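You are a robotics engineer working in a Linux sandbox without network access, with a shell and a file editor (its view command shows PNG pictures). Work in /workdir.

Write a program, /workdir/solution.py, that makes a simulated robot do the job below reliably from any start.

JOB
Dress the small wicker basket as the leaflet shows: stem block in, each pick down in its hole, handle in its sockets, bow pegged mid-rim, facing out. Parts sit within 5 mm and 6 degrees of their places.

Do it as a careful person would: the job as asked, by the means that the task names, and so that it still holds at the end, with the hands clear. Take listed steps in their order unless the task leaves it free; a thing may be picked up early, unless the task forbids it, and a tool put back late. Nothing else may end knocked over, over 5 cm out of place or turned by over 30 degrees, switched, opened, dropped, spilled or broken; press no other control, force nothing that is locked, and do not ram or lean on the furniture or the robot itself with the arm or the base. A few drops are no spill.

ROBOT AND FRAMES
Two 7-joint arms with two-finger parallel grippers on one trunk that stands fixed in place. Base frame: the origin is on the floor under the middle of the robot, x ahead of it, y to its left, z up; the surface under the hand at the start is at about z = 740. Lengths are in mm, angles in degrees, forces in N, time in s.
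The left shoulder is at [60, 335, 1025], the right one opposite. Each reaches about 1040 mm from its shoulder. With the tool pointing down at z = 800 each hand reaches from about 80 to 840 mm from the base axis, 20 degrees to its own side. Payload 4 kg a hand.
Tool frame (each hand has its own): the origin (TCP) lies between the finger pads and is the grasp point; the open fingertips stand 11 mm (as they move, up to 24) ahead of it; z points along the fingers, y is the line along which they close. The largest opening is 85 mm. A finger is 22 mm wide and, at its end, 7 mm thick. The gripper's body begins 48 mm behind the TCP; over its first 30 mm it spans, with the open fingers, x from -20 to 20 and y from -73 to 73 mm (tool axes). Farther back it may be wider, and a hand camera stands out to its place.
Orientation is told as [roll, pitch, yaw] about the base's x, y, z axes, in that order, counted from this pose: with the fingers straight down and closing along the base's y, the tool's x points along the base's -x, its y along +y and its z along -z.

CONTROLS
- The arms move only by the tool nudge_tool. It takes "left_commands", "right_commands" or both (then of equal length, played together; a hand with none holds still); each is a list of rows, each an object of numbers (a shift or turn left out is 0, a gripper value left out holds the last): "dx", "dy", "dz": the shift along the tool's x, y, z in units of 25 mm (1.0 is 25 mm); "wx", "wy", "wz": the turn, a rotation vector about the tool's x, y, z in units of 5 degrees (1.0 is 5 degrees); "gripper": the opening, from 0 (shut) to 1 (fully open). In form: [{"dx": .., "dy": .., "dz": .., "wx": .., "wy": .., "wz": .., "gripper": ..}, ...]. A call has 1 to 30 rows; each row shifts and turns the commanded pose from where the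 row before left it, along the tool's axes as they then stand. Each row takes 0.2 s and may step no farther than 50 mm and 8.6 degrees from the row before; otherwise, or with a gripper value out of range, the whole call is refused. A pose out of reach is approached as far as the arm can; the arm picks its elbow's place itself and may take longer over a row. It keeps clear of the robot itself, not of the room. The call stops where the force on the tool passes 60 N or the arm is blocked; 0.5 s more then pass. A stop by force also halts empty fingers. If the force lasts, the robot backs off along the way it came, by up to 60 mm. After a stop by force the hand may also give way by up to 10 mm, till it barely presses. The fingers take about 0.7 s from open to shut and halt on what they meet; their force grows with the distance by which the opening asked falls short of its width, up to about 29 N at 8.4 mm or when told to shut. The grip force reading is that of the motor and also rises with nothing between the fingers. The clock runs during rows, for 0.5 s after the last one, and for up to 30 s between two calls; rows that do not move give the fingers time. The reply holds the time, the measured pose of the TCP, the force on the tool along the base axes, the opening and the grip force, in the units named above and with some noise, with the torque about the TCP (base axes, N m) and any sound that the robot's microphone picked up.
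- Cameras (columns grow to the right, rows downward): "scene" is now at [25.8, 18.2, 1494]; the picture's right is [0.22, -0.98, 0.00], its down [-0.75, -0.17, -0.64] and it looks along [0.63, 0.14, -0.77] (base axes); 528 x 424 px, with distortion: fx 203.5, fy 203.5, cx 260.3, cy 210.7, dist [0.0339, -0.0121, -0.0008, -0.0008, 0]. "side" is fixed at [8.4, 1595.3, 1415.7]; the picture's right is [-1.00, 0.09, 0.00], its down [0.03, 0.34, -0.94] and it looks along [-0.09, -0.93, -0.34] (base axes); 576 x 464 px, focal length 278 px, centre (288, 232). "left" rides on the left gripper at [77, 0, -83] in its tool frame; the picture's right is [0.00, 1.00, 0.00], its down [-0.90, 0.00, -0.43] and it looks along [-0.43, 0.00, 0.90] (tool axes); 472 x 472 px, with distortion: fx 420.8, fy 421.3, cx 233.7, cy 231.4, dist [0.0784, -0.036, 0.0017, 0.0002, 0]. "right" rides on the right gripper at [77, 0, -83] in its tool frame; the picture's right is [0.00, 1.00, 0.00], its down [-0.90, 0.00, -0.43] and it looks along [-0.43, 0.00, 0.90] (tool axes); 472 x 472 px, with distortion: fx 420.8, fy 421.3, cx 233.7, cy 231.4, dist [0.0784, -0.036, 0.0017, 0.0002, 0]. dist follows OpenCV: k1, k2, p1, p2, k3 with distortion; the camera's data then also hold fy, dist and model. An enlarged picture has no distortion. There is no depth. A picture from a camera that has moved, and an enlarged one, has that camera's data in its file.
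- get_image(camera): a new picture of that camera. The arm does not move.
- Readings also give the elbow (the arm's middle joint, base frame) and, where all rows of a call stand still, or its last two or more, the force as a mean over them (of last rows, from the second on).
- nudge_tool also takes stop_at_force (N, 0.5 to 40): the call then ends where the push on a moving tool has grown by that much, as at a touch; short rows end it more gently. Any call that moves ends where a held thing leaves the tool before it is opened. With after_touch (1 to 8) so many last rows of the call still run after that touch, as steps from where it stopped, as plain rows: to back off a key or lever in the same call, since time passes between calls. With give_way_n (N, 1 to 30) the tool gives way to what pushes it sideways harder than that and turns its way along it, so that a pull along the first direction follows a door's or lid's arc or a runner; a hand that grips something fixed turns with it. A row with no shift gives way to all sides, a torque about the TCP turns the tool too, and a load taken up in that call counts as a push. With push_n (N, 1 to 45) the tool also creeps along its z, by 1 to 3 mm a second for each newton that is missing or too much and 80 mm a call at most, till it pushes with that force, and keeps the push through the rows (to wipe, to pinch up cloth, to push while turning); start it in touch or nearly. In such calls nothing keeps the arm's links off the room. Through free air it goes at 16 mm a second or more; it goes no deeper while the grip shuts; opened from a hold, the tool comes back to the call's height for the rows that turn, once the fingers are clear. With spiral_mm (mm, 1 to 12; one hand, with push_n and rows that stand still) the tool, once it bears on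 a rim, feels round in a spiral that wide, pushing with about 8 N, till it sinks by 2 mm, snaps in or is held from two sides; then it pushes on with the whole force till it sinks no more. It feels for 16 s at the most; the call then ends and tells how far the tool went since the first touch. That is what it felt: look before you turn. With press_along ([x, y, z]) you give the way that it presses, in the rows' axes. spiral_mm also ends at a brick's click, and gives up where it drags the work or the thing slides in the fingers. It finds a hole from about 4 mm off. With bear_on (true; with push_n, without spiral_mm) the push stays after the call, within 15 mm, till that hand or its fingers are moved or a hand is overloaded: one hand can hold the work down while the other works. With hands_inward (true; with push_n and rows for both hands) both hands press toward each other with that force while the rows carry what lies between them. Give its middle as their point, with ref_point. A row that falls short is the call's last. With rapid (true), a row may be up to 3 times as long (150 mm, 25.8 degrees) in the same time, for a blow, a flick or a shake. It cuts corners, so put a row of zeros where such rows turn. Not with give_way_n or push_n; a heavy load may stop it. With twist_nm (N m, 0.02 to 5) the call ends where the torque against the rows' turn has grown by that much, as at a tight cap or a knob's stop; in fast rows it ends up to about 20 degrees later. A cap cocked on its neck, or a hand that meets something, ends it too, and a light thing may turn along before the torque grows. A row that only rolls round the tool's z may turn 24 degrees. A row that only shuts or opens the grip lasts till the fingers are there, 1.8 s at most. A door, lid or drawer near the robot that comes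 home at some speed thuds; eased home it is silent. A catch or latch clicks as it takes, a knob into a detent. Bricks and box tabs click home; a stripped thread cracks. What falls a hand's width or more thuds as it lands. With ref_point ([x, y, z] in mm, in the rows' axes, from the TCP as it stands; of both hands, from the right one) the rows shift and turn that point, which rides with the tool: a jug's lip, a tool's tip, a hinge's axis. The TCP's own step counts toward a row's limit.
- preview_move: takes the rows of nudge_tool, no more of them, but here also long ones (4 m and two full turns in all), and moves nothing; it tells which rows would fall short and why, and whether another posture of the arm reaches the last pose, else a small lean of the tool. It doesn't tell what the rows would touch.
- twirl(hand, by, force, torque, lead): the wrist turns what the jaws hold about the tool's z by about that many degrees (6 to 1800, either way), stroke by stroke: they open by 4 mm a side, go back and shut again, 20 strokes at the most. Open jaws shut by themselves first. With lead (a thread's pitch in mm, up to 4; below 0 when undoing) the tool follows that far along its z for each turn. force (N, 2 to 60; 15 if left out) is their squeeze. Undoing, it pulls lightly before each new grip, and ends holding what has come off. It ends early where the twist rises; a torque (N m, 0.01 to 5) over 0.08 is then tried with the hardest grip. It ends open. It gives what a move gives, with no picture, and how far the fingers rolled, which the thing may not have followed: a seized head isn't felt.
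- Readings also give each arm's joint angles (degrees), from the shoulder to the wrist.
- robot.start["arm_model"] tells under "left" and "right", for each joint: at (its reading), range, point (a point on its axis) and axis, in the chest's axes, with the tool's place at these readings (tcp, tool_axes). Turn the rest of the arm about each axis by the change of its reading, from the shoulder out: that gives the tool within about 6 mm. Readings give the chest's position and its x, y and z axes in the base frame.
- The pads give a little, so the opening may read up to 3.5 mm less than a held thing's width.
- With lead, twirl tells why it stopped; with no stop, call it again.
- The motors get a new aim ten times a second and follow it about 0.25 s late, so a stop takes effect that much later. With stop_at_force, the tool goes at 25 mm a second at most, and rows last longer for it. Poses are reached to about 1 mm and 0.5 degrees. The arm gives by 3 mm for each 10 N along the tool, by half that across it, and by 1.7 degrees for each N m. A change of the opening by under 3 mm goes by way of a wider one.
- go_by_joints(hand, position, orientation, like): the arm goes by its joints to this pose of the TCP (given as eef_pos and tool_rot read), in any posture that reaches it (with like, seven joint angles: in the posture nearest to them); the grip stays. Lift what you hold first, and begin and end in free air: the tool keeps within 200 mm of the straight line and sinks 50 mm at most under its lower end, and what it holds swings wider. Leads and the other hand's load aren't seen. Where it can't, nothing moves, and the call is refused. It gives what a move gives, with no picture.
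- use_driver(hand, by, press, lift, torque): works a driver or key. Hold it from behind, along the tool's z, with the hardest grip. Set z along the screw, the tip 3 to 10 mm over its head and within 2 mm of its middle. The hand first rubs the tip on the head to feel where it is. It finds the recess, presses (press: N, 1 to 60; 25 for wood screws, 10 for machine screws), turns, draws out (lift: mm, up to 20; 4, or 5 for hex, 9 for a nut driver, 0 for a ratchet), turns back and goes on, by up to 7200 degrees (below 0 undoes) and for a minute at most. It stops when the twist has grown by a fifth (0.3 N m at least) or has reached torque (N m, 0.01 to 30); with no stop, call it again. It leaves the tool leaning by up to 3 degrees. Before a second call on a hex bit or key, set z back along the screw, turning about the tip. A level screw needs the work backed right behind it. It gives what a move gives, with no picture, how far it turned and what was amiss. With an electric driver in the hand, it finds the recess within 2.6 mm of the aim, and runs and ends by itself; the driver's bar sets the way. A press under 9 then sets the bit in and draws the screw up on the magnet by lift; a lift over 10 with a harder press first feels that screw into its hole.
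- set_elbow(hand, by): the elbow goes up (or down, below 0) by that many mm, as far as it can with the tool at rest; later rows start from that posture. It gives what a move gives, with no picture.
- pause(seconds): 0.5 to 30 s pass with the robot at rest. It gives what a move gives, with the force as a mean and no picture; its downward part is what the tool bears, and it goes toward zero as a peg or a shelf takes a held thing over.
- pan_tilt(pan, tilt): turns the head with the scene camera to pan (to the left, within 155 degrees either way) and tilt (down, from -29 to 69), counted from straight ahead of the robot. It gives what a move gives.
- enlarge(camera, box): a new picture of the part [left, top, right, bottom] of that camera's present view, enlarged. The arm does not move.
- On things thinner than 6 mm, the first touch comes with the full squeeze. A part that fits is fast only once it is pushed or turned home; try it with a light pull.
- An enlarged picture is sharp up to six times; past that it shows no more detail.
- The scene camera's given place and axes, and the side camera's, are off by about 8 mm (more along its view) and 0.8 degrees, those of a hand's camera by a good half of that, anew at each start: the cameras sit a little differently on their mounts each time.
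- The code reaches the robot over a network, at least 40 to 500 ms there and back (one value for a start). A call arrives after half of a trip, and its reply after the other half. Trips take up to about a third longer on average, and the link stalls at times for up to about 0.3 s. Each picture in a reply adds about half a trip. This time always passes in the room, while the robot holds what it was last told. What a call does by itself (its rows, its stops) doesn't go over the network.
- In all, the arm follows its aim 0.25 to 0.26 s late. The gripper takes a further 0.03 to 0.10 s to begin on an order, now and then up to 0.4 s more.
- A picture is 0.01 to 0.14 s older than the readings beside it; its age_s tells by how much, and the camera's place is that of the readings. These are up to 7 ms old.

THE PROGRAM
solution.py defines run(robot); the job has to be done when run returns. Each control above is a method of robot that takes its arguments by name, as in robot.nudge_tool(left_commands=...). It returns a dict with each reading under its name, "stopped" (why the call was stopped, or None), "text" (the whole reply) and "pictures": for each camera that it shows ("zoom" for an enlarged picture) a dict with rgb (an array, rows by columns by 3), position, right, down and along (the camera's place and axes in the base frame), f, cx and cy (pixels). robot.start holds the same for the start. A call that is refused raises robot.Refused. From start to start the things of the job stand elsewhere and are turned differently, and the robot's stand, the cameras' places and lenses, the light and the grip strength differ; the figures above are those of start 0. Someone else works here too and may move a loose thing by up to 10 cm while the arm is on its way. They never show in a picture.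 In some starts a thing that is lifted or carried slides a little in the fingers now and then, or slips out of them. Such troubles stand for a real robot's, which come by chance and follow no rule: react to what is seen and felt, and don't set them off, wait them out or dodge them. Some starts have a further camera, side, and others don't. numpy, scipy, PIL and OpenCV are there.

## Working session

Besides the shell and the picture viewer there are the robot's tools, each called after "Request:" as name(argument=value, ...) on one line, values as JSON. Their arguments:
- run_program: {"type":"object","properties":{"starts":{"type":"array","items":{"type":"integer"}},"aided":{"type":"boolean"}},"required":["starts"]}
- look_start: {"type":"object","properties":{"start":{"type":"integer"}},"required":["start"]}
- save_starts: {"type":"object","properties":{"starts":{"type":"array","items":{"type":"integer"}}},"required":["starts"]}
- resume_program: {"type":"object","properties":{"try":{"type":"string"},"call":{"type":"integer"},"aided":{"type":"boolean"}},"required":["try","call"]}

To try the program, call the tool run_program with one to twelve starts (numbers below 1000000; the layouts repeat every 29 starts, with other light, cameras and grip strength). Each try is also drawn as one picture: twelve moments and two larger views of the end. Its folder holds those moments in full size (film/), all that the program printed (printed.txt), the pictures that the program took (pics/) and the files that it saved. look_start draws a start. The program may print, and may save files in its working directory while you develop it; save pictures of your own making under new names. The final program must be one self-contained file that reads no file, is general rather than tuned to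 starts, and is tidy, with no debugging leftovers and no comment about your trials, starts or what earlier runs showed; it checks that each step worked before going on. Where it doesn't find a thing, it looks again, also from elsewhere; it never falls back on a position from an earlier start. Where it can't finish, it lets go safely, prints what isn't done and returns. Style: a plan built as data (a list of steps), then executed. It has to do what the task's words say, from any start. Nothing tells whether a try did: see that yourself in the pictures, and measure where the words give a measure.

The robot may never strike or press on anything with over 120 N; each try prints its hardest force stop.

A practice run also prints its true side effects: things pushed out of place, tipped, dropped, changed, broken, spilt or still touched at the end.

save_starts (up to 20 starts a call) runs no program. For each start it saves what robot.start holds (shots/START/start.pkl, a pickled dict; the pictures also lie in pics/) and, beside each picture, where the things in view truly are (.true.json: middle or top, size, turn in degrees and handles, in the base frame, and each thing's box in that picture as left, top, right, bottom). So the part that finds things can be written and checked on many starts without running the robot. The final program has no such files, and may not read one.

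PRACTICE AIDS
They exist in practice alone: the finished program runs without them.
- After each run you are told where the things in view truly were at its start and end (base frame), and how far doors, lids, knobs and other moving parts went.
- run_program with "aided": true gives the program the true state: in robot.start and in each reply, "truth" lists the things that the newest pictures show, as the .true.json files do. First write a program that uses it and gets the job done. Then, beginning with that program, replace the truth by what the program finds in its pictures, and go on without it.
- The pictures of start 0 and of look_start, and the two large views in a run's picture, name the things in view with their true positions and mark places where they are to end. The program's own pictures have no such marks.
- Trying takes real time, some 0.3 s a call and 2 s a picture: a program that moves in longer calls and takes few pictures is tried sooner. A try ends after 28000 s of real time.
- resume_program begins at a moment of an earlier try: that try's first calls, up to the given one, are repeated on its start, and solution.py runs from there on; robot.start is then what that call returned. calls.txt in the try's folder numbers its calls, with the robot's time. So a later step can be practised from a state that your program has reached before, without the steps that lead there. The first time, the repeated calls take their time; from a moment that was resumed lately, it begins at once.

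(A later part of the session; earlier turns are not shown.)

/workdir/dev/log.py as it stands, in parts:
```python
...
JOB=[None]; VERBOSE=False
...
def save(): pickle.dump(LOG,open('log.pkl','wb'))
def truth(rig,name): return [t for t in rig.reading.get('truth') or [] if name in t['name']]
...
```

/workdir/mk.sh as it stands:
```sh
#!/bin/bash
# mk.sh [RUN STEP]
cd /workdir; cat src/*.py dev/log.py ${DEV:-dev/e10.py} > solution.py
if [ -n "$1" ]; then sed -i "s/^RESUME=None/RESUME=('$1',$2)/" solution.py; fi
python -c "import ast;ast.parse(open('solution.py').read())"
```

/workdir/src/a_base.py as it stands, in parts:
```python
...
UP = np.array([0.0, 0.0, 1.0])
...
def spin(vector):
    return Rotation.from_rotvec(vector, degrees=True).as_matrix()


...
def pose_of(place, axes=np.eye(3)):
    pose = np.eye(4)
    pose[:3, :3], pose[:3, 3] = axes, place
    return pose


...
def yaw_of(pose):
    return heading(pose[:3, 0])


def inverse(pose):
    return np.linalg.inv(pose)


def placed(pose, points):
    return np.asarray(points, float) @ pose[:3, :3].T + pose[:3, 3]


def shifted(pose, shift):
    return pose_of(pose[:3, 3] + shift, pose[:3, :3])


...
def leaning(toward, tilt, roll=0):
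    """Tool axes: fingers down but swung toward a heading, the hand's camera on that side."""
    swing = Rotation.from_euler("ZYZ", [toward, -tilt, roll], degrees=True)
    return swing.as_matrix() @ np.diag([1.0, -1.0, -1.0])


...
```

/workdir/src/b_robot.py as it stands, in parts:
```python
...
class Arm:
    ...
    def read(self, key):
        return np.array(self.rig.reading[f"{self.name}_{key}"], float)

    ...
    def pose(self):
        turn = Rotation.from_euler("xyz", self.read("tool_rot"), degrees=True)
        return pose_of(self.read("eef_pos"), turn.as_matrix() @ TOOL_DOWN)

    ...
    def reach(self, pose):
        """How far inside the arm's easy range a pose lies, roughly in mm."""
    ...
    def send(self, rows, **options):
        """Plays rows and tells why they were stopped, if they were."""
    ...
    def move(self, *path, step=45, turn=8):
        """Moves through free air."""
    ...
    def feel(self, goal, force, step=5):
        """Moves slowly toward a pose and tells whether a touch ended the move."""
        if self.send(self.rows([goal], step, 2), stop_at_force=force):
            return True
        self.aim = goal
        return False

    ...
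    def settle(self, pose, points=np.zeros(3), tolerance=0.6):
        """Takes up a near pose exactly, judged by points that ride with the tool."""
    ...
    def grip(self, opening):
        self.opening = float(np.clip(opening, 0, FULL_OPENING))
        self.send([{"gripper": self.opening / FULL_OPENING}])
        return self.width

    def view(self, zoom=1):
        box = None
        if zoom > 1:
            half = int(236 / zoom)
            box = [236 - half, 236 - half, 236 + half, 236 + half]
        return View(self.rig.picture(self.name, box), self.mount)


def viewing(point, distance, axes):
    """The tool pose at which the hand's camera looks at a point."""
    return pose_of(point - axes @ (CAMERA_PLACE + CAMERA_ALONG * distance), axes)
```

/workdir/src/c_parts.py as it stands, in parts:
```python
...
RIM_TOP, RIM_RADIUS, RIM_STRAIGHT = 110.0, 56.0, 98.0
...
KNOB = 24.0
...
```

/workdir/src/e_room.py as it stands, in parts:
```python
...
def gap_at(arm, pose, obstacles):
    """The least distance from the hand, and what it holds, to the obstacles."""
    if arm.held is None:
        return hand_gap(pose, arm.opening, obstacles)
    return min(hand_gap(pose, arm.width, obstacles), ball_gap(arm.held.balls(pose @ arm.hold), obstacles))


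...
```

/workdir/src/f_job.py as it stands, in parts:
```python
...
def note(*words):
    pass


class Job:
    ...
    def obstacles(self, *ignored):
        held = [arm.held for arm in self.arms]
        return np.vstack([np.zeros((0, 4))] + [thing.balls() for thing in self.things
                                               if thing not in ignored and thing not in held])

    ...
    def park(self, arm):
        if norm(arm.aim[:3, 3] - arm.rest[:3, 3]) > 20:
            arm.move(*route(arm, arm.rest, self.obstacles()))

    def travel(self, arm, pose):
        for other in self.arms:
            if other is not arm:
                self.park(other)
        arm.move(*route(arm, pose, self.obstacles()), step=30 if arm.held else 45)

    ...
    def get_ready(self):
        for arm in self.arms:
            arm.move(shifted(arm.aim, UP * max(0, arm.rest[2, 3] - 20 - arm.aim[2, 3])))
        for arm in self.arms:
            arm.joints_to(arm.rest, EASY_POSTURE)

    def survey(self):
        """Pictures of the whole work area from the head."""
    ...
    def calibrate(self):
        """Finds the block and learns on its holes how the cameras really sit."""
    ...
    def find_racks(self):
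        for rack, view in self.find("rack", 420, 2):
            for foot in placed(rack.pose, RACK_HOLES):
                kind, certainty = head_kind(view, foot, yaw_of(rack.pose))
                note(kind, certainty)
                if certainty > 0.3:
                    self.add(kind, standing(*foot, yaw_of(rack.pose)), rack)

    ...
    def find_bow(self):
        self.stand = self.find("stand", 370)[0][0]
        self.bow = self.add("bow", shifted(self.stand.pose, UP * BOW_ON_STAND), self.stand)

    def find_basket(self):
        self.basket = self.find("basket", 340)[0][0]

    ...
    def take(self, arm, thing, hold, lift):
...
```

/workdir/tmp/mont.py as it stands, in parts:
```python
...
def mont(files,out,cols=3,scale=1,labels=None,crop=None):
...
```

View /workdir/runs/021_start0/film.png

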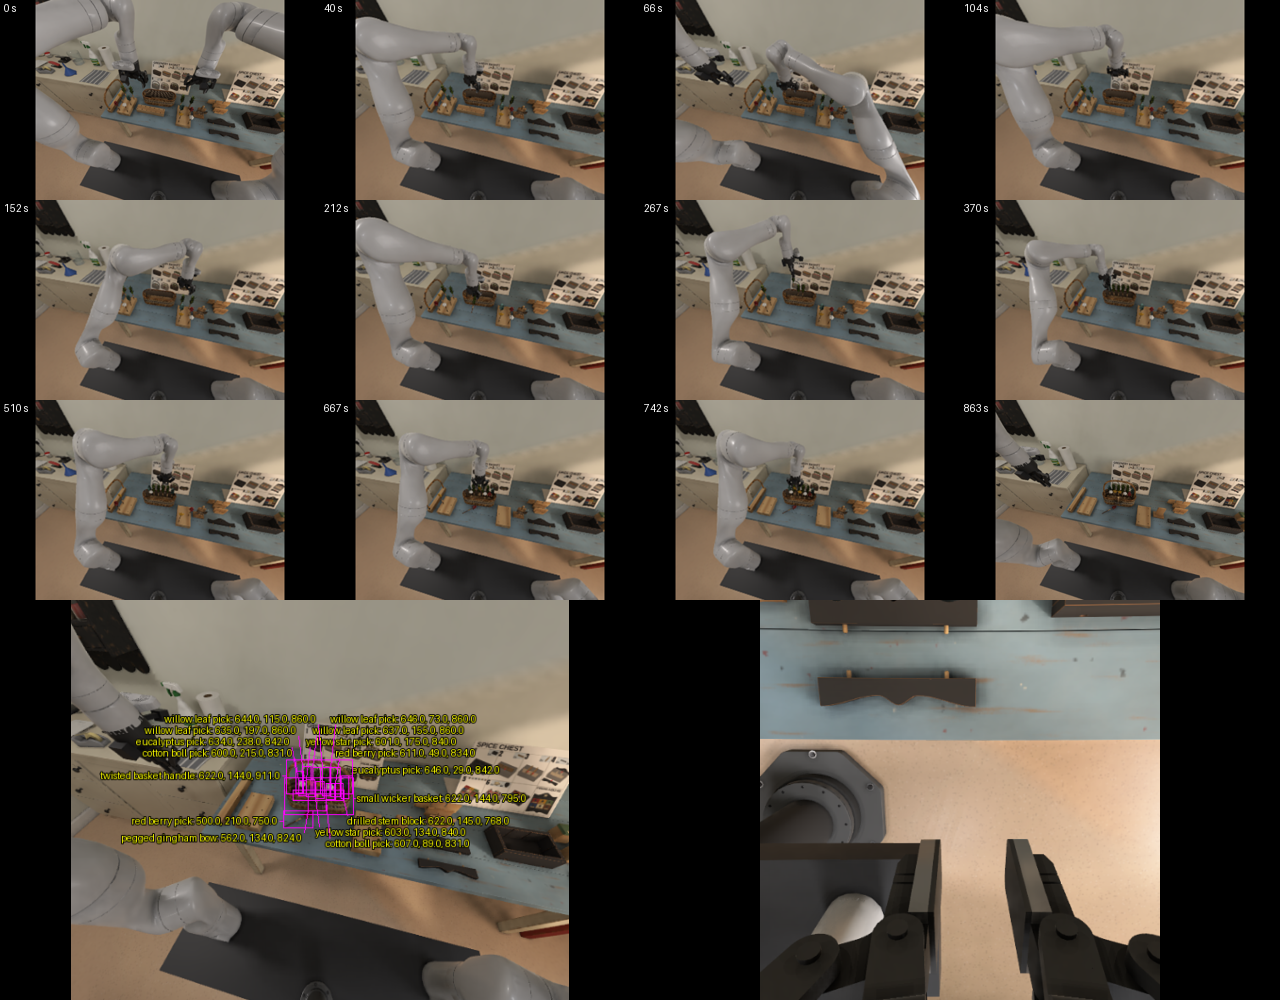

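```bash
cd /workdir && cat runs/023_start9/out.txt | tail -42; ls runs/023_start9/pics | grep png | tail -32; ls pics tmp | head -80
```

```text
 182 [([420.0, -241.0, 860.0], 0)]
 186 back True [0.8 0.5 0.3]
 198 cotton 16.00 15.60 22.5
 202 probe in [[27.1 -1.6  2.3] [-7.6  0.5 -2.6]] -2.49
 206 probe free [[ 1.5  0.   3.5] [-0.8 -0.5 -2.9]] 1.80
 206 [([421.0, -240.0, 860.0], 1)]
 209 back True [ 0.2 -0.8 29.3]
 223 star 37.50 37.50 22.4
 227 probe in [[ 23.   -1.4   1.9] [-30.    1.4  -2.1]] 12.51
 231 probe free [[-3.  -0.7  3. ] [ 1.2 -1.  -3. ]] 0.81
 231 [([421.0, -165.0, 870.0], 1)]
 235 back False [ 0.6  0.5 -0.7]
 249 gripped bow 16.80 22.8 [ 0.9  0.3 -0.5]
 252 held 0 16 [([537.0, -339.0, 896.0], 1, -91.0, [82.0, 36.0, 116.0])] 16.80
 252 seat [492.8  60.  850. ] -3.26
 270 over [([482.0, 60.0, 885.0], 3, -107.0, [82.0, 36.0, 116.0])] 16.80
 273 in True [ 1.2 -0.2 36. ] [ 0.5 -0.2  0.6] [-2. -6. -2.]
 273 in [([483.0, 60.0, 863.0], 3, -107.0, [82.0, 36.0, 116.0])] 16.80
 275 in True [ 0.3  0.9 35.3] [ 0.8 -0.8  0.9] [-3. -4.  1.]
 275 in [([483.0, 60.0, 863.0], 3, -107.0, [82.0, 36.0, 116.0])] 16.80
 279 released [([489.0, 56.0, 824.0], 6, -92.0, [82.0, 36.0, 116.0])] 22.70
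 283 [([549.0, 58.0, 795.0], 0, -92.0)]
 295 gripped bow 17.20 23.2 [ 0.2 -0.1 -0.1]
 298 held 40 19 [([488.0, 55.0, 894.0], 4, -92.0, [82.0, 36.0, 116.0])] 17.20
 298 seat [492.8  60.  850. ] -3.26
 300 over [([487.0, 56.0, 882.0], 5, -92.0, [82.0, 36.0, 116.0])] 17.20
 306 in True [-0.2 -0.4  0. ] [0.3 0.  0.8] [ 1.  0. -1.]
 306 in [([488.0, 55.0, 824.0], 4, -92.0, [82.0, 36.0, 116.0])] 17.20
 307 in True [-0.  -0.7  0. ] [ 0.7 -1.5  1.5] [-4. -5.  0.]
 307 in [([486.0, 54.0, 824.0], 3, -91.0, [82.0, 36.0, 116.0])] 16.80
 312 released [([489.0, 55.0, 824.0], 9, -92.0, [82.0, 36.0, 116.0])] 23.10
 316 [([549.0, 58.0, 795.0], 0, -92.0)]
 327 gripped bow 16.40 22.9 [-0.7  0.4  0.5]
 330 held -40 19 [([488.0, 56.0, 894.0], 3, -90.0, [82.0, 36.0, 116.0])] 16.40
 330 seat [492.8  60.  850. ] -3.26
 332 over [([488.0, 57.0, 883.0], 3, -90.0, [82.0, 36.0, 116.0])] 16.40
 337 in True [-0.3 -0.  -0.2] [-0.2  0.1  0.7] [ 2. -3.  1.]
 337 in [([487.0, 57.0, 825.0], 3, -90.0, [82.0, 36.0, 116.0])] 16.40
 339 in True [-0.3  0.1 -0.2] [0.1 0.1 1.7] [ 2.  0. -4.]
 339 in [([487.0, 57.0, 825.0], 3, -90.0, [82.0, 36.0, 116.0])] 16.40
 343 released [([489.0, 58.0, 824.0], 9, -92.0, [82.0, 36.0, 116.0])] 23.10
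 347 [([549.0, 58.0, 795.0], 0, -92.0)]
068_right.png
072_right.png
077_left.png
082_right.png
087_left.png
088_right.png
107_right.png
130_right.png
153_right.png
175_right.png
198_right.png
214_right.png
217_zoom.png
221_zoom.png
224_zoom.png
227_right.png
229_right.png
231_right.png
236_right.png
238_zoom.png
248_right.png
251_right.png
253_right.png
255_right.png
260_right.png
262_zoom.png
272_right.png
275_right.png
277_right.png
279_right.png
284_right.png
286_zoom.png
pics:

tmp:
a.png
b.png
cal.py
cal0.npy
cal2.py
cal3.py
dv.py
mont.py
rect.py
show.py
sub.py
t1.py
t2.py
t3.py
t4.py
t5.py
t6.py
t7.py
t8.py
t9.py
```

```bash
cd /workdir && cat tmp/mont.py; python - <<'E'
import sys; sys.path.insert(0,'tmp')
from mont import mont
d='runs/023_start9/pics/'
mont([d+x+'_zoom.png' for x in ('217','221','224','238','262','286')],'tmp/a.png',3,1.0,None)
E
cat shots/0/pics/*scene.true.json | head -60
```

```text
import sys,numpy as np
from PIL import Image, ImageDraw
def mont(files,out,cols=3,scale=1,labels=None,crop=None):
    ims=[Image.open(f).convert('RGB') if isinstance(f,str) else Image.fromarray(f) for f in files]
    if crop: ims=[i.crop(crop) for i in ims]
    ims=[i.resize((int(i.width*scale),int(i.height*scale)),Image.LANCZOS) for i in ims]
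    w=max(i.width for i in ims);h=max(i.height for i in ims)
    rows=(len(ims)+cols-1)//cols
    M=Image.new('RGB',(w*cols,h*rows))
    for k,i in enumerate(ims):
        M.paste(i,((k%cols)*w,(k//cols)*h))
        if labels: ImageDraw.Draw(M).text(((k%cols)*w+3,(k//cols)*h+3),str(labels[k]),fill=(255,255,0))
    M.save(out)
{"time_s": 0.0, "things": [{"name": "small wicker basket", "centre": [623.0, 144.0, 795.0], "size": [319.0, 123.0, 110.0], "yaw": -87.0, "tilt": 0, "foot_top_z": [740.0, 850.0], "box": [226, 188, 299, 227]}, {"name": "drilled stem block", "centre": [488.0, 193.0, 762.0], "size": [252.0, 56.0, 45.0], "yaw": -90.0, "tilt": 0, "foot_top_z": [740.0, 785.0], "box": [214, 221, 274, 248]}, {"name": "red berry pick", "centre": [495.0, -141.0, 827.0], "size": [33.0, 33.0, 155.0], "yaw": -90.0, "tilt": 1, "foot_top_z": [750.0, 905.0], "box": [323, 227, 336, 247]}, {"name": "cotton boll pick", "centre": [420.0, 383.0, 825.0], "size": [32.0, 33.0, 149.0], "yaw": -90.0, "tilt": 0, "foot_top_z": [750.0, 899.0], "box": [183, 218, 196, 237]}, {"name": "yellow star pick", "centre": [421.0, -64.0, 833.0], "size": [38.0, 10.0, 166.0], "yaw": -90.0, "tilt": 1, "foot_top_z": [750.0, 916.0], "box": [303, 238, 314, 259]}, {"name": "yellow star pick", "centre": [496.0, 460.0, 833.0], "size": [38.0, 10.0, 166.0], "yaw": -90.0, "tilt": 1, "foot_top_z": [750.0, 916.0], "box": [173, 198, 186, 219]}, {"name": "cotton boll pick", "centre": [420.0, -141.0, 825.0], "size": [32.0, 33.0, 149.0], "yaw": -90.0, "tilt": 0, "foot_top_z": [750.0, 899.0], "box": [323, 244, 335, 263]}, {"name": "red berry pick", "centre": [421.0, 459.0, 827.0], "size": [33.0, 33.0, 155.0], "yaw": -90.0, "tilt": 1, "foot_top_z": [750.0, 905.0], "box": [167, 214, 179, 234]}, {"name": "eucalyptus pick", "centre":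 [494.0, 383.0, 835.0], "size": [37.0, 34.0, 171.0], "yaw": -90.0, "tilt": 1, "foot_top_z": [750.0, 921.0], "box": [191, 200, 204, 223]}, {"name": "willow leaf pick", "centre": [569.0, -64.0, 853.0], "size": [40.0, 41.0, 205.0], "yaw": -90.0, "tilt": 1, "foot_top_z": [750.0, 956.0], "box": [305, 198, 319, 227]}, {"name": "willow leaf pick", "centre": [569.0, 460.0, 853.0], "size": [40.0, 41.0, 205.0], "yaw": -90.0, "tilt": 1, "foot_top_z": [750.0, 956.0], "box": [178, 179, 194, 208]}, {"name": "willow leaf pick", "centre": [569.0, -140.0, 853.0], "size": [40.0, 41.0, 205.0], "yaw": -90.0, "tilt": 1, "foot_top_z": [750.0, 956.0], "box": [324, 201, 340, 231]}, {"name": "willow leaf pick", "centre": [569.0, 385.0, 853.0], "size": [40.0, 41.0, 205.0], "yaw": -90.0, "tilt": 1, "foot_top_z": [750.0, 956.0], "box": [196, 181, 209, 211]}, {"name": "eucalyptus pick", "centre": [494.0, -65.0, 835.0], "size": [37.0, 34.0, 171.0], "yaw": -90.0, "tilt": 1, "foot_top_z": [750.0, 921.0], "box": [305, 220, 316, 240]}, {"name": "twisted basket handle", "centre": [555.0, 558.0, 849.0], "size": [296.0, 14.0, 202.0], "yaw": 0.0, "tilt": 2, "foot_top_z": [748.0, 950.0], "box": [144, 167, 186, 232]}, {"name": "pegged gingham bow", "centre": [539.0, -238.0, 826.0], "size": [82.0, 36.0, 116.0], "yaw": -90.0, "tilt": 1, "foot_top_z": [768.0, 884.0], "box": [339, 223, 365, 245]}]}
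```

View /workdir/tmp/a.png

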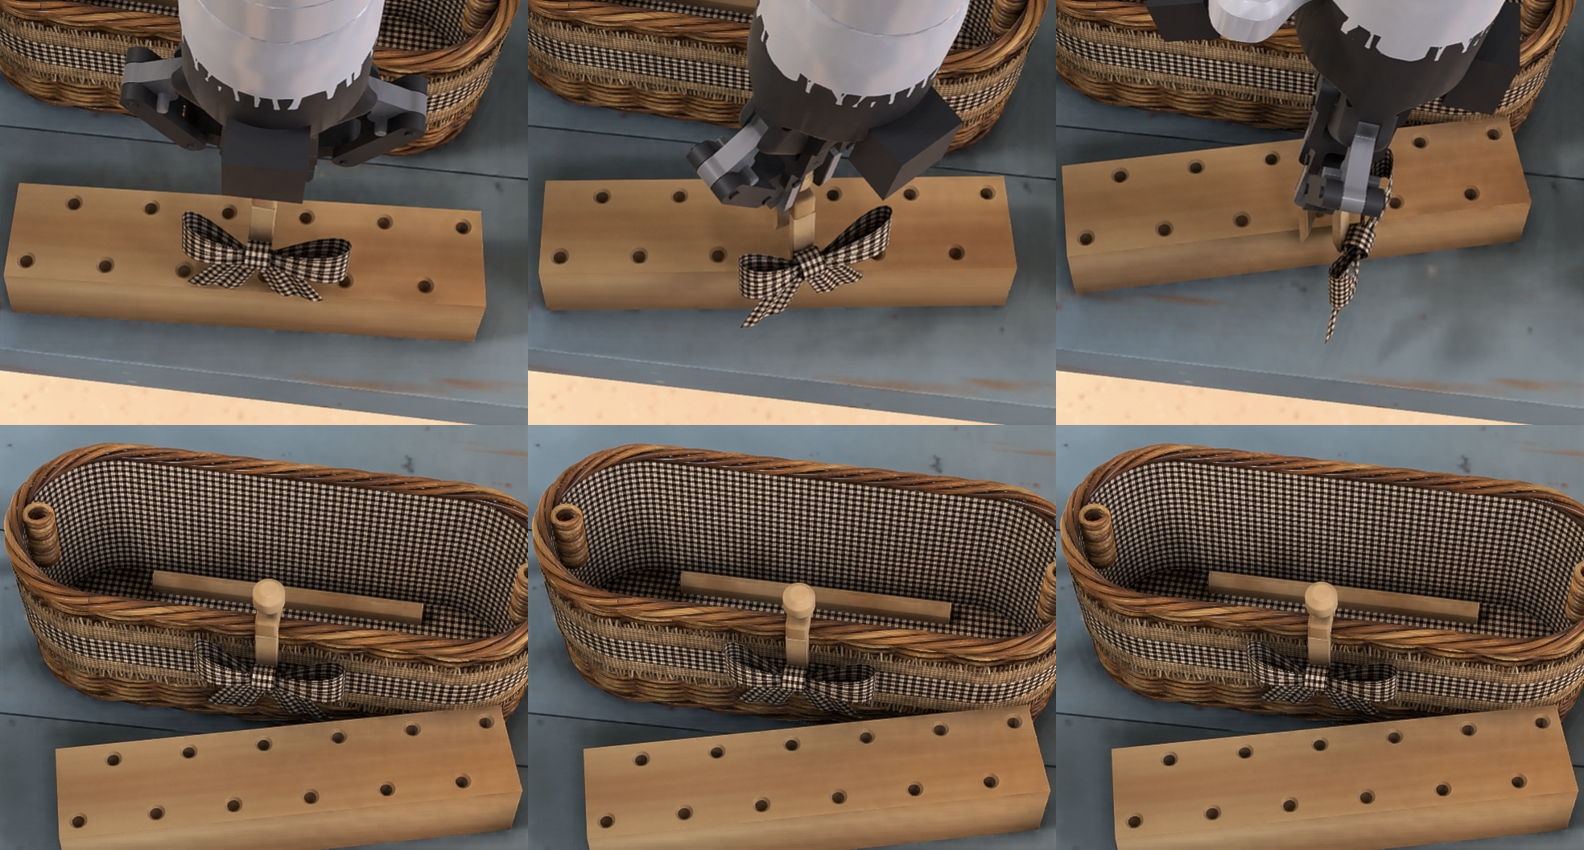

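```bash
cd /workdir && cat > dev/e13.py <<'E'

RESUME=None
def run(robot):
    job=Job(robot); JOB[0]=job
    try:
        job.get_ready(); job.calibrate(); job.find_racks(); job.find_bow(); job.find_basket()
        arm=job.arms[1]; bow=job.bow
        def tb(tag):
            arm.view(); note(tag,[(t['centre'],t['tilt'],t['yaw'],t['foot_top_z']) for t in truth(job.rig,'bow')],arm.width,arm.read('wrist_force'),arm.read('moment')*100)
        tb('start')
        seat=job.basket.pose@pose_of([-RIM_RADIUS,0,RIM_TOP])
        note('seat',seat[:3,3],yaw_of(seat))
        axes=leaning(0,10); tool=pose_of(UP*KNOB-axes[:,2]*16,axes)
        job.take(arm,bow,inverse(tool),70); tb('held')
        T=seat@inverse(arm.hold)
        job.travel(arm,shifted(T,UP*75)); arm.settle(shifted(T,UP*58)); tb('over')
        met=arm.feel(shifted(T,UP*-8),3,step=3); note('in',met,arm.pose[:3,3]-T[:3,3]); tb('in')
        met=arm.feel(shifted(T,UP*-15),25,step=3); note('in25',met,arm.pose[:3,3]-T[:3,3],job.rig.reading['text'][-300:]); tb('in25')
        def drop(tag):
            arm.held=None; arm.grip(26); arm.send([{'dx':0.}]*3); tb('released '+tag)
            arm.move(shifted(arm.aim,UP*40),step=15); arm.send([{'dx':0.}]*10); tb('later')
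        def regrip():
            P=seat@pose_of([0,0,0],spin([0,-6,0]))@tool
            arm.move(shifted(P,UP*20)); arm.grip(34); arm.move(P,step=8); arm.settle(P); arm.grip(0); tb('regrip')
            return inverse(P)@seat@pose_of([0,0,0],spin([0,-6,0]))
        drop('after 25 N')
        for zoom in (1,):
            for toward,tilt in ((90,55),(90,70),(75,60)):
                P=viewing(placed(seat,[0,0,-20]),330,leaning(toward+yaw_of(seat),tilt))
                note('side',arm.reach(P),gap_at(arm,P,job.obstacles()))
                if arm.reach(P)>5 and gap_at(arm,P,job.obstacles())>10:
                    try: job.travel(arm,P); arm.send([{'dx':0.}]); arm.view(2)
                    except Trouble as t: note(t)
        job.travel(arm,shifted(T,UP*60))
        h=regrip()
        for a in (-9,-12,-15,-18,-12,-6,-3,0,3,6,9,12,15):
            arm.move(seat@pose_of([0,0,0],spin([0,a,0]))@inverse(h),step=2,turn=2); tb('lean %d'%a)
        drop('leaned in')
        for dx in (2,-2):
            h=regrip()
            arm.move(seat@pose_of([dx,0,-1])@inverse(h),step=2,turn=2); tb('dx %d'%dx)
            drop('dx')
        note([(t['centre'],t['tilt'],t['yaw']) for t in truth(job.rig,'wicker')])
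    except Exception:
        note(traceback.format_exc()[-500:])
    save()
E
DEV=dev/e13.py ./mk.sh
```

```text
(no output)
```

Request:
run_program(starts=[9], aided=true)

```text
start 9: the program ran to its end; ended at 223 s after 165 calls; force stops 0; side effects: none; picture: runs/024_start9/film.png
truly, at the start (base frame, mm): small wicker basket middle [549.0, 57.0, 795.0], turned -93.0 degrees; drilled stem block middle [401.0, 35.0, 762.0], turned -87.0 degrees; red berry pick middle [495.0, -241.0, 827.0], turned -90.0 degrees; cotton boll pick middle [420.0, 283.0, 825.0], turned -90.0 degrees; yellow star pick middle [421.0, -164.0, 833.0], turned -90.0 degrees; yellow star pick middle [496.0, 360.0, 833.0], turned -90.0 degrees; cotton boll pick middle [420.0, -241.0, 825.0], turned -90.0 degrees; red berry pick middle [421.0, 359.0, 827.0], turned -90.0 degrees; eucalyptus pick middle [494.0, 283.0, 835.0], turned -90.0 degrees; willow leaf pick middle [569.0, -164.0, 853.0], turned -90.0 degrees; willow leaf pick middle [569.0, 360.0, 853.0], turned -90.0 degrees; willow leaf pick middle [569.0, -240.0, 853.0], turned -90.0 degrees; willow leaf pick middle [569.0, 285.0, 853.0], turned -90.0 degrees; eucalyptus pick middle [494.0, -165.0, 835.0], turned -90.0 degrees; twisted basket handle middle [555.0, 458.0, 849.0], turned 0.0 degrees; pegged gingham bow middle [539.0, -338.0, 826.0], turned -90.0 degrees
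truly, at the end (base frame, mm): small wicker basket middle [549.0, 57.0, 795.0], turned -93.0 degrees; drilled stem block middle [401.0, 35.0, 762.0], turned -87.0 degrees; red berry pick middle [495.0, -241.0, 827.0], turned -90.0 degrees; cotton boll pick middle [420.0, 283.0, 825.0], turned -90.0 degrees; yellow star pick middle [421.0, -164.0, 833.0], turned -90.0 degrees; yellow star pick middle [496.0, 360.0, 833.0], turned -90.0 degrees; cotton boll pick middle [420.0, -241.0, 825.0], turned -90.0 degrees; red berry pick middle [421.0, 359.0, 827.0], turned -90.0 degrees; eucalyptus pick middle [494.0, 283.0, 835.0], turned -90.0 degrees; willow leaf pick middle [569.0, -164.0, 853.0], turned -90.0 degrees; willow leaf pick middle [569.0, 360.0, 853.0], turned -90.0 degrees; willow leaf pick middle [569.0, -240.0, 853.0], turned -90.0 degrees; willow leaf pick middle [569.0, 285.0, 853.0], turned -90.0 degrees; eucalyptus pick middle [494.0, -165.0, 835.0], turned -90.0 degrees; twisted basket handle middle [555.0, 458.0, 849.0], turned 0.0 degrees; pegged gingham bow middle [488.0, 57.0, 824.0], turned -92.0 degrees
```

```bash
cd /workdir && tail -45 runs/024_start9/out.txt; ls runs/024_start9/pics | grep png | tail -40
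```

```text
  90 eucalyptus 0.95
  90 star 0.74
  90 willow 0.96
  90 willow 0.98
  97 stand [ 545.5 -336.3  740. ] 0.15 0.96
 105 basket [548.1  56.5 740. ] -3.18 0.98
 105 start [([539.0, -338.0, 826.0], 1, -90.0, [768.0, 884.0])] 85.10 [ 0.3  0.6 -0.4] [-1. -1.  2.]
 105 seat [492.1  59.6 850. ] -3.18
 119 gripped bow 16.80 23.3 [-0.6 -0.4  1. ]
 122 held [([538.0, -339.0, 896.0], 1, -91.0, [837.0, 954.0])] 16.80 [-0.2  0.  -0.7] [-2.  2. -3.]
 129 over [([484.0, 58.0, 883.0], 0, -94.0, [825.0, 942.0])] 16.80 [ 0.3 -0.5 -0.5] [-1. -2.  0.]
 134 in True [ 0.9 -0.  -0.6]
 134 in [([485.0, 57.0, 825.0], 0, -94.0, [766.0, 883.0])] 16.80 [0.2 0.3 1.1] [-2.  3.  0.]
 136 in25 False [ 1.6  1.  -1.3] nt angles: [38.7, 40.6, -13.2, 79.5, 20.3, 55.3, -62.6]right_elbow: [276.0, -161.5, 1345.3]right joints allow a turn about the tool's z of: [170.0, -270.0]chest position: [-0.2, -0.1, 1024.8]chest axes: [[1.0, 0.0, 0.0004], [0.0, 1.0, 0.0001], [-0.0004, -0.0001, 1.0]]head pan, tilt: [6.7, 51.9]
 136 in25 [([485.0, 57.0, 824.0], 1, -94.0, [766.0, 883.0])] 16.80 [-2.7 -4.  20.1] [-13.   6.   1.]
 140 released after 25 N [([488.0, 58.0, 824.0], 8, -93.0, [764.0, 884.0])] 25.70 [-0.1 -0.1  0.6] [2. 1. 0.]
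 144 later [([488.0, 58.0, 824.0], 8, -93.0, [764.0, 884.0])] 25.70 [-1.   0.4 -0.4] [ 3. -1. -3.]
 144 side 97.94 30
 150 side 24.23 22.39
 152 side 34.80 30
 165 regrip [([488.0, 58.0, 824.0], 8, -93.0, [764.0, 884.0])] 16.90 [-0.9  0.4  2.3] [7. 1. 2.]
 166 lean -9 [([488.0, 57.0, 824.0], 9, -93.0, [763.0, 884.0])] 16.90 [0.4 1.1 1.9] [7. 2. 4.]
 168 lean -12 [([487.0, 57.0, 824.0], 10, -93.0, [763.0, 884.0])] 16.90 [0.7 1.  2.5] [1. 5. 1.]
 169 lean -15 [([486.0, 57.0, 823.0], 10, -93.0, [763.0, 884.0])] 16.90 [-0.8  0.6  2.8] [5. 9. 0.]
 171 lean -18 [([486.0, 57.0, 823.0], 10, -93.0, [763.0, 884.0])] 16.90 [0.5 0.5 3.9] [-2.  9.  2.]
 173 lean -12 [([484.0, 57.0, 824.0], 5, -93.0, [765.0, 883.0])] 16.90 [0.4 0.1 2.2] [ 1. -4.  4.]
 174 lean -6 [([483.0, 57.0, 824.0], 1, -93.0, [766.0, 883.0])] 16.90 [ 2.  -0.3  3.4] [ -2. -12.   0.]
 176 lean -3 [([483.0, 57.0, 825.0], 0, -93.0, [767.0, 883.0])] 16.90 [ 2.4 -0.2  3.1] [ -1. -13.   2.]
 177 lean 0 [([483.0, 57.0, 825.0], 1, -93.0, [766.0, 883.0])] 16.90 [ 0.4 -0.6  1.3] [-6. -5. -1.]
 179 lean 3 [([482.0, 57.0, 825.0], 3, -93.0, [766.0, 884.0])] 16.90 [-1.  -0.6  0.7] [ 0. -9. -2.]
 180 lean 6 [([483.0, 57.0, 825.0], 3, -93.0, [766.0, 884.0])] 16.90 [-1.9  0.   2.3] [-1. -4. -2.]
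 182 lean 9 [([484.0, 57.0, 825.0], 3, -93.0, [766.0, 884.0])] 16.90 [-1.7  0.6  1.3] [ 0. -6. -3.]
 183 lean 12 [([485.0, 57.0, 825.0], 3, -93.0, [766.0, 884.0])] 16.90 [-0.5 -0.5  1.6] [-2. -6. -4.]
 184 lean 15 [([485.0, 57.0, 825.0], 3, -93.0, [766.0, 884.0])] 16.90 [-0.8  0.5  0.4] [ 5. -5. -3.]
 187 released leaned in [([489.0, 57.0, 824.0], 9, -93.0, [764.0, 884.0])] 25.50 [ 0.5  0.2 -0.9] [ 3. -1. -2.]
 192 later [([489.0, 57.0, 824.0], 9, -93.0, [764.0, 884.0])] 25.50 [ 0.9 -0.5  0.1] [-1. -7.  1.]
 198 regrip [([489.0, 57.0, 824.0], 9, -93.0, [764.0, 884.0])] 16.70 [ 1.   0.6 -0.3] [ 2. -1. -3.]
 200 dx 2 [([488.0, 57.0, 824.0], 3, -93.0, [766.0, 883.0])] 16.70 [ 0.6 -0.1  1.7] [-2.  2.  1.]
 203 released dx [([489.0, 57.0, 824.0], 7, -93.0, [764.0, 884.0])] 25.60 [-0.2  0.  -0.2] [0. 1. 0.]
 207 later [([489.0, 57.0, 824.0], 7, -93.0, [764.0, 884.0])] 25.60 [0.3 0.3 0.4] [-1. -2.  1.]
 213 regrip [([489.0, 57.0, 824.0], 6, -93.0, [764.0, 884.0])] 17.00 [-0.2 -0.1  0.5] [-3. -2.  3.]
 215 dx -2 [([485.0, 57.0, 825.0], 1, -93.0, [766.0, 883.0])] 17.00 [ 0.8 -0.1  1.6] [ 2. -6.  2.]
 218 released dx [([488.0, 57.0, 824.0], 8, -92.0, [764.0, 884.0])] 25.60 [ 0.4  0.4 -0.6] [5. 0. 0.]
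 222 later [([488.0, 57.0, 824.0], 8, -92.0, [764.0, 884.0])] 25.60 [ 0.5  0.2 -0.5] [ 0. -1. -1.]
 222 [([549.0, 57.0, 795.0], 0, -93.0)]
058_right.png
061_zoom.png
065_right.png
070_left.png
075_right.png
080_left.png
081_right.png
094_right.png
098_right.png
100_right.png
103_right.png
106_right.png
110_right.png
113_zoom.png
117_zoom.png
120_zoom.png
128_right.png
130_right.png
132_right.png
134_right.png
137_right.png
139_right.png
141_right.png
143_right.png
145_right.png
147_right.png
150_right.png
152_right.png
154_right.png
156_right.png
159_right.png
163_right.png
169_right.png
171_right.png
175_right.png
178_right.png
184_right.png
187_right.png
190_right.png
193_right.png
```

```bash
cd /workdir && python - <<'E'
import sys; sys.path.insert(0,'tmp')
from mont import mont
d='runs/024_start9/pics/'
mont([d+x+'_zoom.png' for x in ('113','117','120')],'tmp/a.png',3,1.2,None)
E
```

```text
(no output)
```

View /workdir/tmp/a.png

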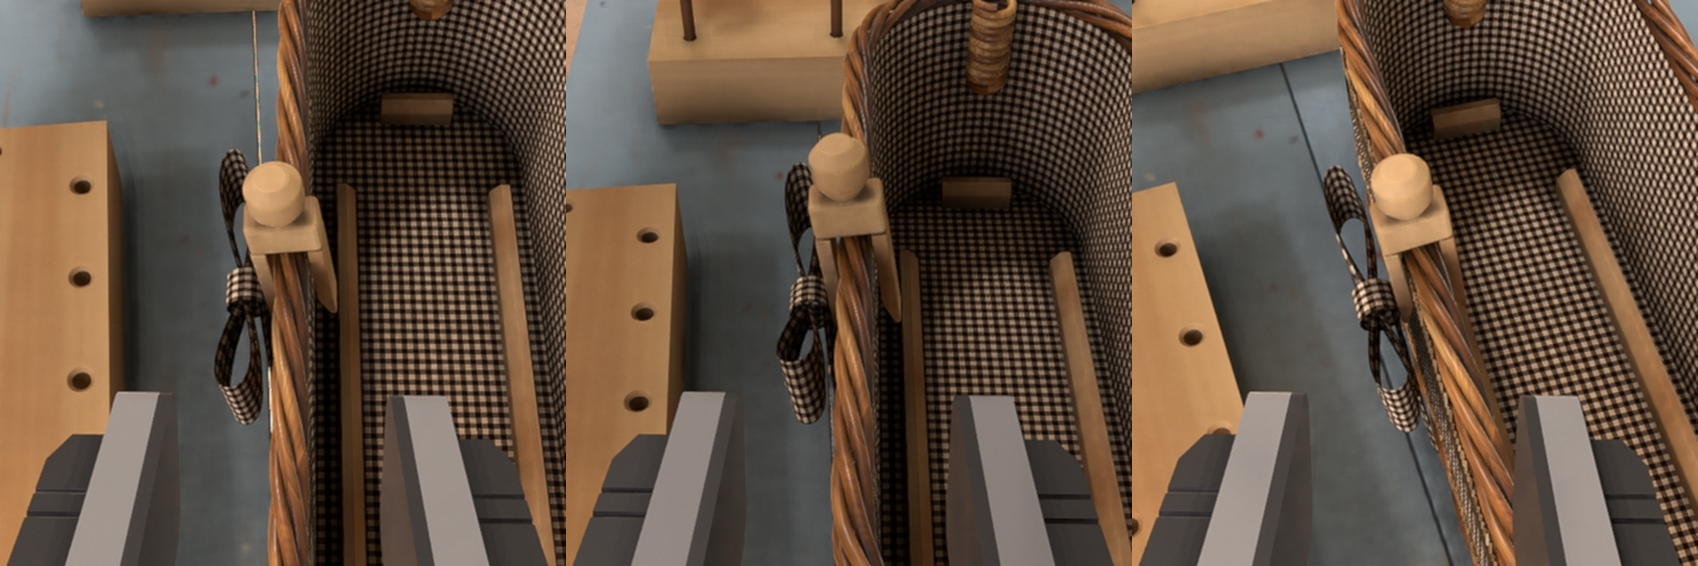

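```bash
cd /workdir && cat > dev/e14.py <<'E'

RESUME=None
def run(robot):
    job=Job(robot); JOB[0]=job
    try:
        job.get_ready(); job.calibrate(); job.find_racks(); job.find_bow(); job.find_basket()
        arm=job.arms[1]; bow=job.bow
        def tb(tag):
            arm.view(); note(tag,[(t['centre'],t['tilt'],t['yaw'],t['foot_top_z']) for t in truth(job.rig,'bow')],arm.width,arm.read('wrist_force'),arm.read('moment')*100)
            return truth(job.rig,'bow')[0]['tilt']
        seat=job.basket.pose@pose_of([-RIM_RADIUS,0,RIM_TOP])
        note('seat',seat[:3,3],yaw_of(seat))
        axes=leaning(0,10); tool=pose_of(UP*KNOB-axes[:,2]*16,axes)
        job.take(arm,bow,inverse(tool),70); tb('held')
        T=seat@inverse(arm.hold); h=arm.hold
        job.travel(arm,shifted(T,UP*75)); arm.settle(shifted(T,UP*58)); tb('over')
        met=arm.feel(shifted(T,UP*-8),3,step=3); note('in',met,arm.pose[:3,3]-T[:3,3]); tb('in')
        def drop(tag):
            arm.held=None; arm.grip(26); arm.send([{'dx':0.}]*3); tb('RELEASED '+tag)
            arm.move(shifted(arm.aim,UP*40),step=15); arm.send([{'dx':0.}]*10); return tb('later')
        def regrip(a):
            B=seat@pose_of([0.5 if a<7 else -0.5,0,0],spin([0,-a,0]))
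            P=B@tool
            arm.move(shifted(P,UP*20)); arm.grip(34); arm.move(P,step=8); arm.settle(P); arm.grip(0); a=tb('regrip')
            return inverse(arm.pose)@seat@pose_of([0.5 if a<7 else -0.5,0,0],spin([0,-a,0]))
        for lean,force,dz in ((4,1.5,0),(5,1.5,0),(3,1.5,0),(5,2.5,0),(4,2.5,0),(2,2.5,0),(5,1.5,-0.7),(4,1.5,-0.7)):
            arm.settle(seat@pose_of([-0.5,0,dz],spin([0,-lean,0]))@inverse(h)); tb('leaned')
            a=arm.pose
            met=arm.feel(seat@pose_of([4,0,dz],spin([0,-lean,0]))@inverse(h),force,step=0.3); note('push',met,arm.pose[:3,3]-a[:3,3]); tb('pushed')
            h=regrip(drop(str((lean,force,dz))))
        drop('end')
        job.park(arm); job.survey()
        note([(t['centre'],t['tilt'],t['yaw']) for t in truth(job.rig,'wicker')])
    except Exception:
        note(traceback.format_exc()[-500:])
    save()
E
DEV=dev/e14.py ./mk.sh
```

```text
(no output)
```

Request:
run_program(starts=[9], aided=true)

```text
start 9: the program ran to its end; ended at 303 s after 229 calls; force stops 0; side effects: none; picture: runs/025_start9/film.png
truly, at the start (base frame, mm): small wicker basket middle [549.0, 57.0, 795.0], turned -93.0 degrees; drilled stem block middle [401.0, 35.0, 762.0], turned -87.0 degrees; red berry pick middle [495.0, -241.0, 827.0], turned -90.0 degrees; cotton boll pick middle [420.0, 283.0, 825.0], turned -90.0 degrees; yellow star pick middle [421.0, -164.0, 833.0], turned -90.0 degrees; yellow star pick middle [496.0, 360.0, 833.0], turned -90.0 degrees; cotton boll pick middle [420.0, -241.0, 825.0], turned -90.0 degrees; red berry pick middle [421.0, 359.0, 827.0], turned -90.0 degrees; eucalyptus pick middle [494.0, 283.0, 835.0], turned -90.0 degrees; willow leaf pick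 middle [569.0, -164.0, 853.0], turned -90.0 degrees; willow leaf pick middle [569.0, 360.0, 853.0], turned -90.0 degrees; willow leaf pick middle [569.0, -240.0, 853.0], turned -90.0 degrees; willow leaf pick middle [569.0, 285.0, 853.0], turned -90.0 degrees; eucalyptus pick middle [494.0, -165.0, 835.0], turned -90.0 degrees; twisted basket handle middle [555.0, 458.0, 849.0], turned 0.0 degrees; pegged gingham bow middle [539.0, -338.0, 826.0], turned -90.0 degrees
truly, at the end (base frame, mm): small wicker basket middle [559.0, 57.0, 795.0], turned -94.0 degrees; drilled stem block middle [401.0, 35.0, 762.0], turned -87.0 degrees; red berry pick middle [495.0, -241.0, 827.0], turned -90.0 degrees; cotton boll pick middle [420.0, 283.0, 825.0], turned -90.0 degrees; yellow star pick middle [421.0, -164.0, 833.0], turned -90.0 degrees; yellow star pick middle [496.0, 360.0, 833.0], turned -90.0 degrees; cotton boll pick middle [420.0, -241.0, 825.0], turned -90.0 degrees; red berry pick middle [421.0, 359.0, 827.0], turned -90.0 degrees; eucalyptus pick middle [494.0, 283.0, 835.0], turned -90.0 degrees; willow leaf pick middle [569.0, -164.0, 853.0], turned -90.0 degrees; willow leaf pick middle [569.0, 360.0, 853.0], turned -90.0 degrees; willow leaf pick middle [569.0, -240.0, 853.0], turned -90.0 degrees; willow leaf pick middle [569.0, 285.0, 853.0], turned -90.0 degrees; eucalyptus pick middle [494.0, -165.0, 835.0], turned -90.0 degrees; twisted basket handle middle [555.0, 458.0, 849.0], turned 0.0 degrees; pegged gingham bow middle [498.0, 57.0, 824.0], turned -94.0 degrees
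```

```bash
cd /workdir && tail -58 runs/025_start9/out.txt | cut -c1-150
```

```text
 113 basket [548.3  56.8 740. ] -3.42 1.00
 113 seat [492.4  60.2 850. ] -3.42
 128 gripped bow 16.50 23.0 [0.2 0.  0.1]
 130 held [([538.0, -339.0, 897.0], 0, -90.0, [839.0, 955.0])] 16.50 [-0.3  0.4  0.4] [-2.  0. -1.]
 137 over [([485.0, 58.0, 883.0], 1, -94.0, [825.0, 941.0])] 16.50 [-0.2  0.4  0.1] [ 0.  0. -5.]
 143 in True [ 0.9 -0.3 -0.9]
 143 in [([485.0, 58.0, 825.0], 1, -94.0, [766.0, 883.0])] 16.50 [-0.8 -0.3  0. ] [4. 2. 1.]
 144 leaned [([486.0, 59.0, 825.0], 4, -94.0, [766.0, 884.0])] 16.50 [-0.7  0.6  0.4] [2. 3. 4.]
 148 push False [ 4.3 -0.3 -1. ]
 148 pushed [([490.0, 58.0, 824.0], 4, -94.0, [765.0, 883.0])] 16.50 [-1.3  0.4  0.2] [3. 6. 2.]
 151 RELEASED (4, 1.5, 0) [([491.0, 58.0, 824.0], 6, -93.0, [765.0, 884.0])] 25.50 [ 1.2 -0.6 -0.2] [-1.  0. -2.]
 155 later [([491.0, 58.0, 824.0], 6, -93.0, [765.0, 884.0])] 25.50 [ 0.   0.  -0.7] [ 1. -1.  1.]
 164 regrip [([490.0, 58.0, 824.0], 6, -94.0, [764.0, 884.0])] 16.80 [ 0.  -0.5  0.4] [ 3. -1.  2.]
 165 leaned [([489.0, 58.0, 824.0], 5, -93.0, [765.0, 884.0])] 16.80 [0.5 0.3 0.3] [2. 0. 0.]
 169 push True [2.8 0.  0. ]
 169 pushed [([491.0, 58.0, 824.0], 5, -94.0, [765.0, 884.0])] 16.80 [-0.6  0.7  0. ] [ 1.  0. -2.]
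 172 RELEASED (5, 1.5, 0) [([492.0, 58.0, 824.0], 6, -94.0, [765.0, 884.0])] 25.40 [-0.2 -0.4  1.1] [ 1. -4. -1.]
 176 later [([492.0, 58.0, 824.0], 6, -94.0, [765.0, 884.0])] 25.40 [-0.4  0.   0.1] [ 3. -1.  0.]
 182 regrip [([491.0, 57.0, 824.0], 5, -93.0, [765.0, 884.0])] 16.80 [-0.4  0.2  0.4] [ 1. -3. -1.]
 183 leaned [([489.0, 58.0, 824.0], 4, -93.0, [765.0, 884.0])] 16.80 [-0.5  0.2  0. ] [-2.  1. -4.]
 188 push True [ 4.1 -0.3  0. ]
 188 pushed [([494.0, 58.0, 824.0], 4, -93.0, [765.0, 884.0])] 16.80 [ 0.4 -0.2  0.2] [-1. -2.  0.]
 190 RELEASED (3, 1.5, 0) [([494.0, 57.0, 824.0], 7, -94.0, [764.0, 884.0])] 25.60 [-0.3  1.  -0.2] [-1.  3. -4.]
 195 later [([494.0, 57.0, 824.0], 7, -94.0, [764.0, 884.0])] 25.60 [-0.9  0.8  0.1] [-3.  2.  0.]
 201 regrip [([494.0, 57.0, 824.0], 6, -94.0, [765.0, 884.0])] 16.50 [0.4 0.4 1. ] [ 1.  0. -1.]
 202 leaned [([493.0, 57.0, 824.0], 6, -94.0, [765.0, 884.0])] 16.50 [-0.6 -0.1  0.5] [ 1.  0. -2.]
 206 push False [ 4.4 -0.8 -0.4]
 206 pushed [([498.0, 56.0, 824.0], 5, -94.0, [765.0, 884.0])] 16.50 [-0.7  0.4 -0.5] [2. 4. 5.]
 209 RELEASED (5, 2.5, 0) [([498.0, 56.0, 824.0], 6, -94.0, [765.0, 884.0])] 25.90 [-0.4 -0.5  0.2] [-2.  0. -1.]
 213 later [([498.0, 56.0, 824.0], 6, -94.0, [765.0, 884.0])] 25.90 [ 0.8  0.4 -0.5] [2. 3. 3.]
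 219 regrip [([497.0, 57.0, 824.0], 5, -94.0, [765.0, 884.0])] 16.60 [ 1.2  0.4 -0.2] [ 1. -3. -1.]
 221 leaned [([496.0, 57.0, 824.0], 5, -94.0, [765.0, 884.0])] 16.60 [-0.3  0.9 -0.1] [ 3.  0. -2.]
 223 push True [1.4 0.1 0.1]
 223 pushed [([498.0, 57.0, 824.0], 5, -94.0, [765.0, 884.0])] 16.60 [-0.4 -0.5  0.1] [-3. -1. -6.]
 226 RELEASED (4, 2.5, 0) [([498.0, 57.0, 824.0], 6, -94.0, [765.0, 884.0])] 26.20 [0.4 0.1 0.6] [-2.  0. -1.]
 230 later [([498.0, 57.0, 824.0], 6, -94.0, [765.0, 884.0])] 26.20 [-0.3 -0.2  0. ] [-3. -2.  1.]
 236 regrip [([497.0, 57.0, 824.0], 5, -93.0, [765.0, 884.0])] 16.70 [-0.2  1.  -0.6] [ 0. -1. -1.]
 239 leaned [([495.0, 57.0, 824.0], 2, -93.0, [766.0, 883.0])] 16.70 [ 0.  -2.5  2.9] [-7. -8. -1.]
 242 push True [1.6 0.5 0. ]
 242 pushed [([497.0, 58.0, 824.0], 2, -93.0, [766.0, 883.0])] 16.70 [-0.1  0.7  1.6] [ 0. -4.  0.]
 245 RELEASED (2, 2.5, 0) [([498.0, 58.0, 824.0], 6, -94.0, [765.0, 884.0])] 26.00 [-1.  -0.4  0.2] [3. 4. 0.]
 249 later [([498.0, 58.0, 824.0], 6, -94.0, [765.0, 884.0])] 26.00 [-0.3  0.2  0. ] [ 1. -1. -1.]
 256 regrip [([498.0, 57.0, 824.0], 6, -93.0, [765.0, 884.0])] 16.80 [-0.3  0.2  0.1] [-1. -1. -1.]
 258 leaned [([497.0, 58.0, 824.0], 5, -93.0, [765.0, 883.0])] 16.80 [1.4 0.6 1.8] [ 2. -7.  1.]
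 260 push True [-0.1 -0.5  0. ]
 260 pushed [([496.0, 57.0, 824.0], 5, -93.0, [765.0, 883.0])] 16.80 [-0.5  0.3  2.8] [-1. -7. -2.]
 263 RELEASED (5, 1.5, -0.7) [([498.0, 57.0, 824.0], 9, -94.0, [764.0, 884.0])] 26.10 [0.3 0.4 0. ] [ 0. -1.  1.]
 267 later [([498.0, 57.0, 824.0], 9, -94.0, [764.0, 884.0])] 26.10 [ 0.7 -0.2 -0.8] [ 1. -3.  0.]
 273 regrip [([498.0, 57.0, 824.0], 9, -94.0, [764.0, 884.0])] 16.80 [ 0.2 -0.3  0.2] [-1. -2.  0.]
 275 leaned [([496.0, 57.0, 824.0], 4, -94.0, [765.0, 883.0])] 16.80 [-0.2 -2.   3.7] [-5. -4.  0.]
 277 push True [0.2 0.2 0.1]
 277 pushed [([497.0, 57.0, 824.0], 4, -94.0, [765.0, 883.0])] 16.80 [-0.2 -0.7  2.2] [-2. -2. -3.]
 279 RELEASED (4, 1.5, -0.7) [([498.0, 57.0, 824.0], 8, -94.0, [764.0, 884.0])] 26.30 [0.  0.5 0.1] [ 1. -2. -3.]
 284 later [([498.0, 57.0, 824.0], 8, -94.0, [764.0, 884.0])] 26.30 [-0.1  1.   0. ] [ 3. -3. -3.]
 290 regrip [([498.0, 57.0, 824.0], 7, -94.0, [764.0, 884.0])] 16.60 [ 0.1 -0.2 -1.2] [ 3. -2.  4.]
 293 RELEASED end [([498.0, 57.0, 824.0], 8, -94.0, [764.0, 884.0])] 25.80 [ 0.2 -0.6  0.2] [-1.  0. -3.]
 297 later [([498.0, 57.0, 824.0], 8, -94.0, [764.0, 884.0])] 25.80 [-1.1  0.  -0.1] [0. 0. 2.]
 302 [([559.0, 57.0, 795.0], 0, -94.0)]
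```

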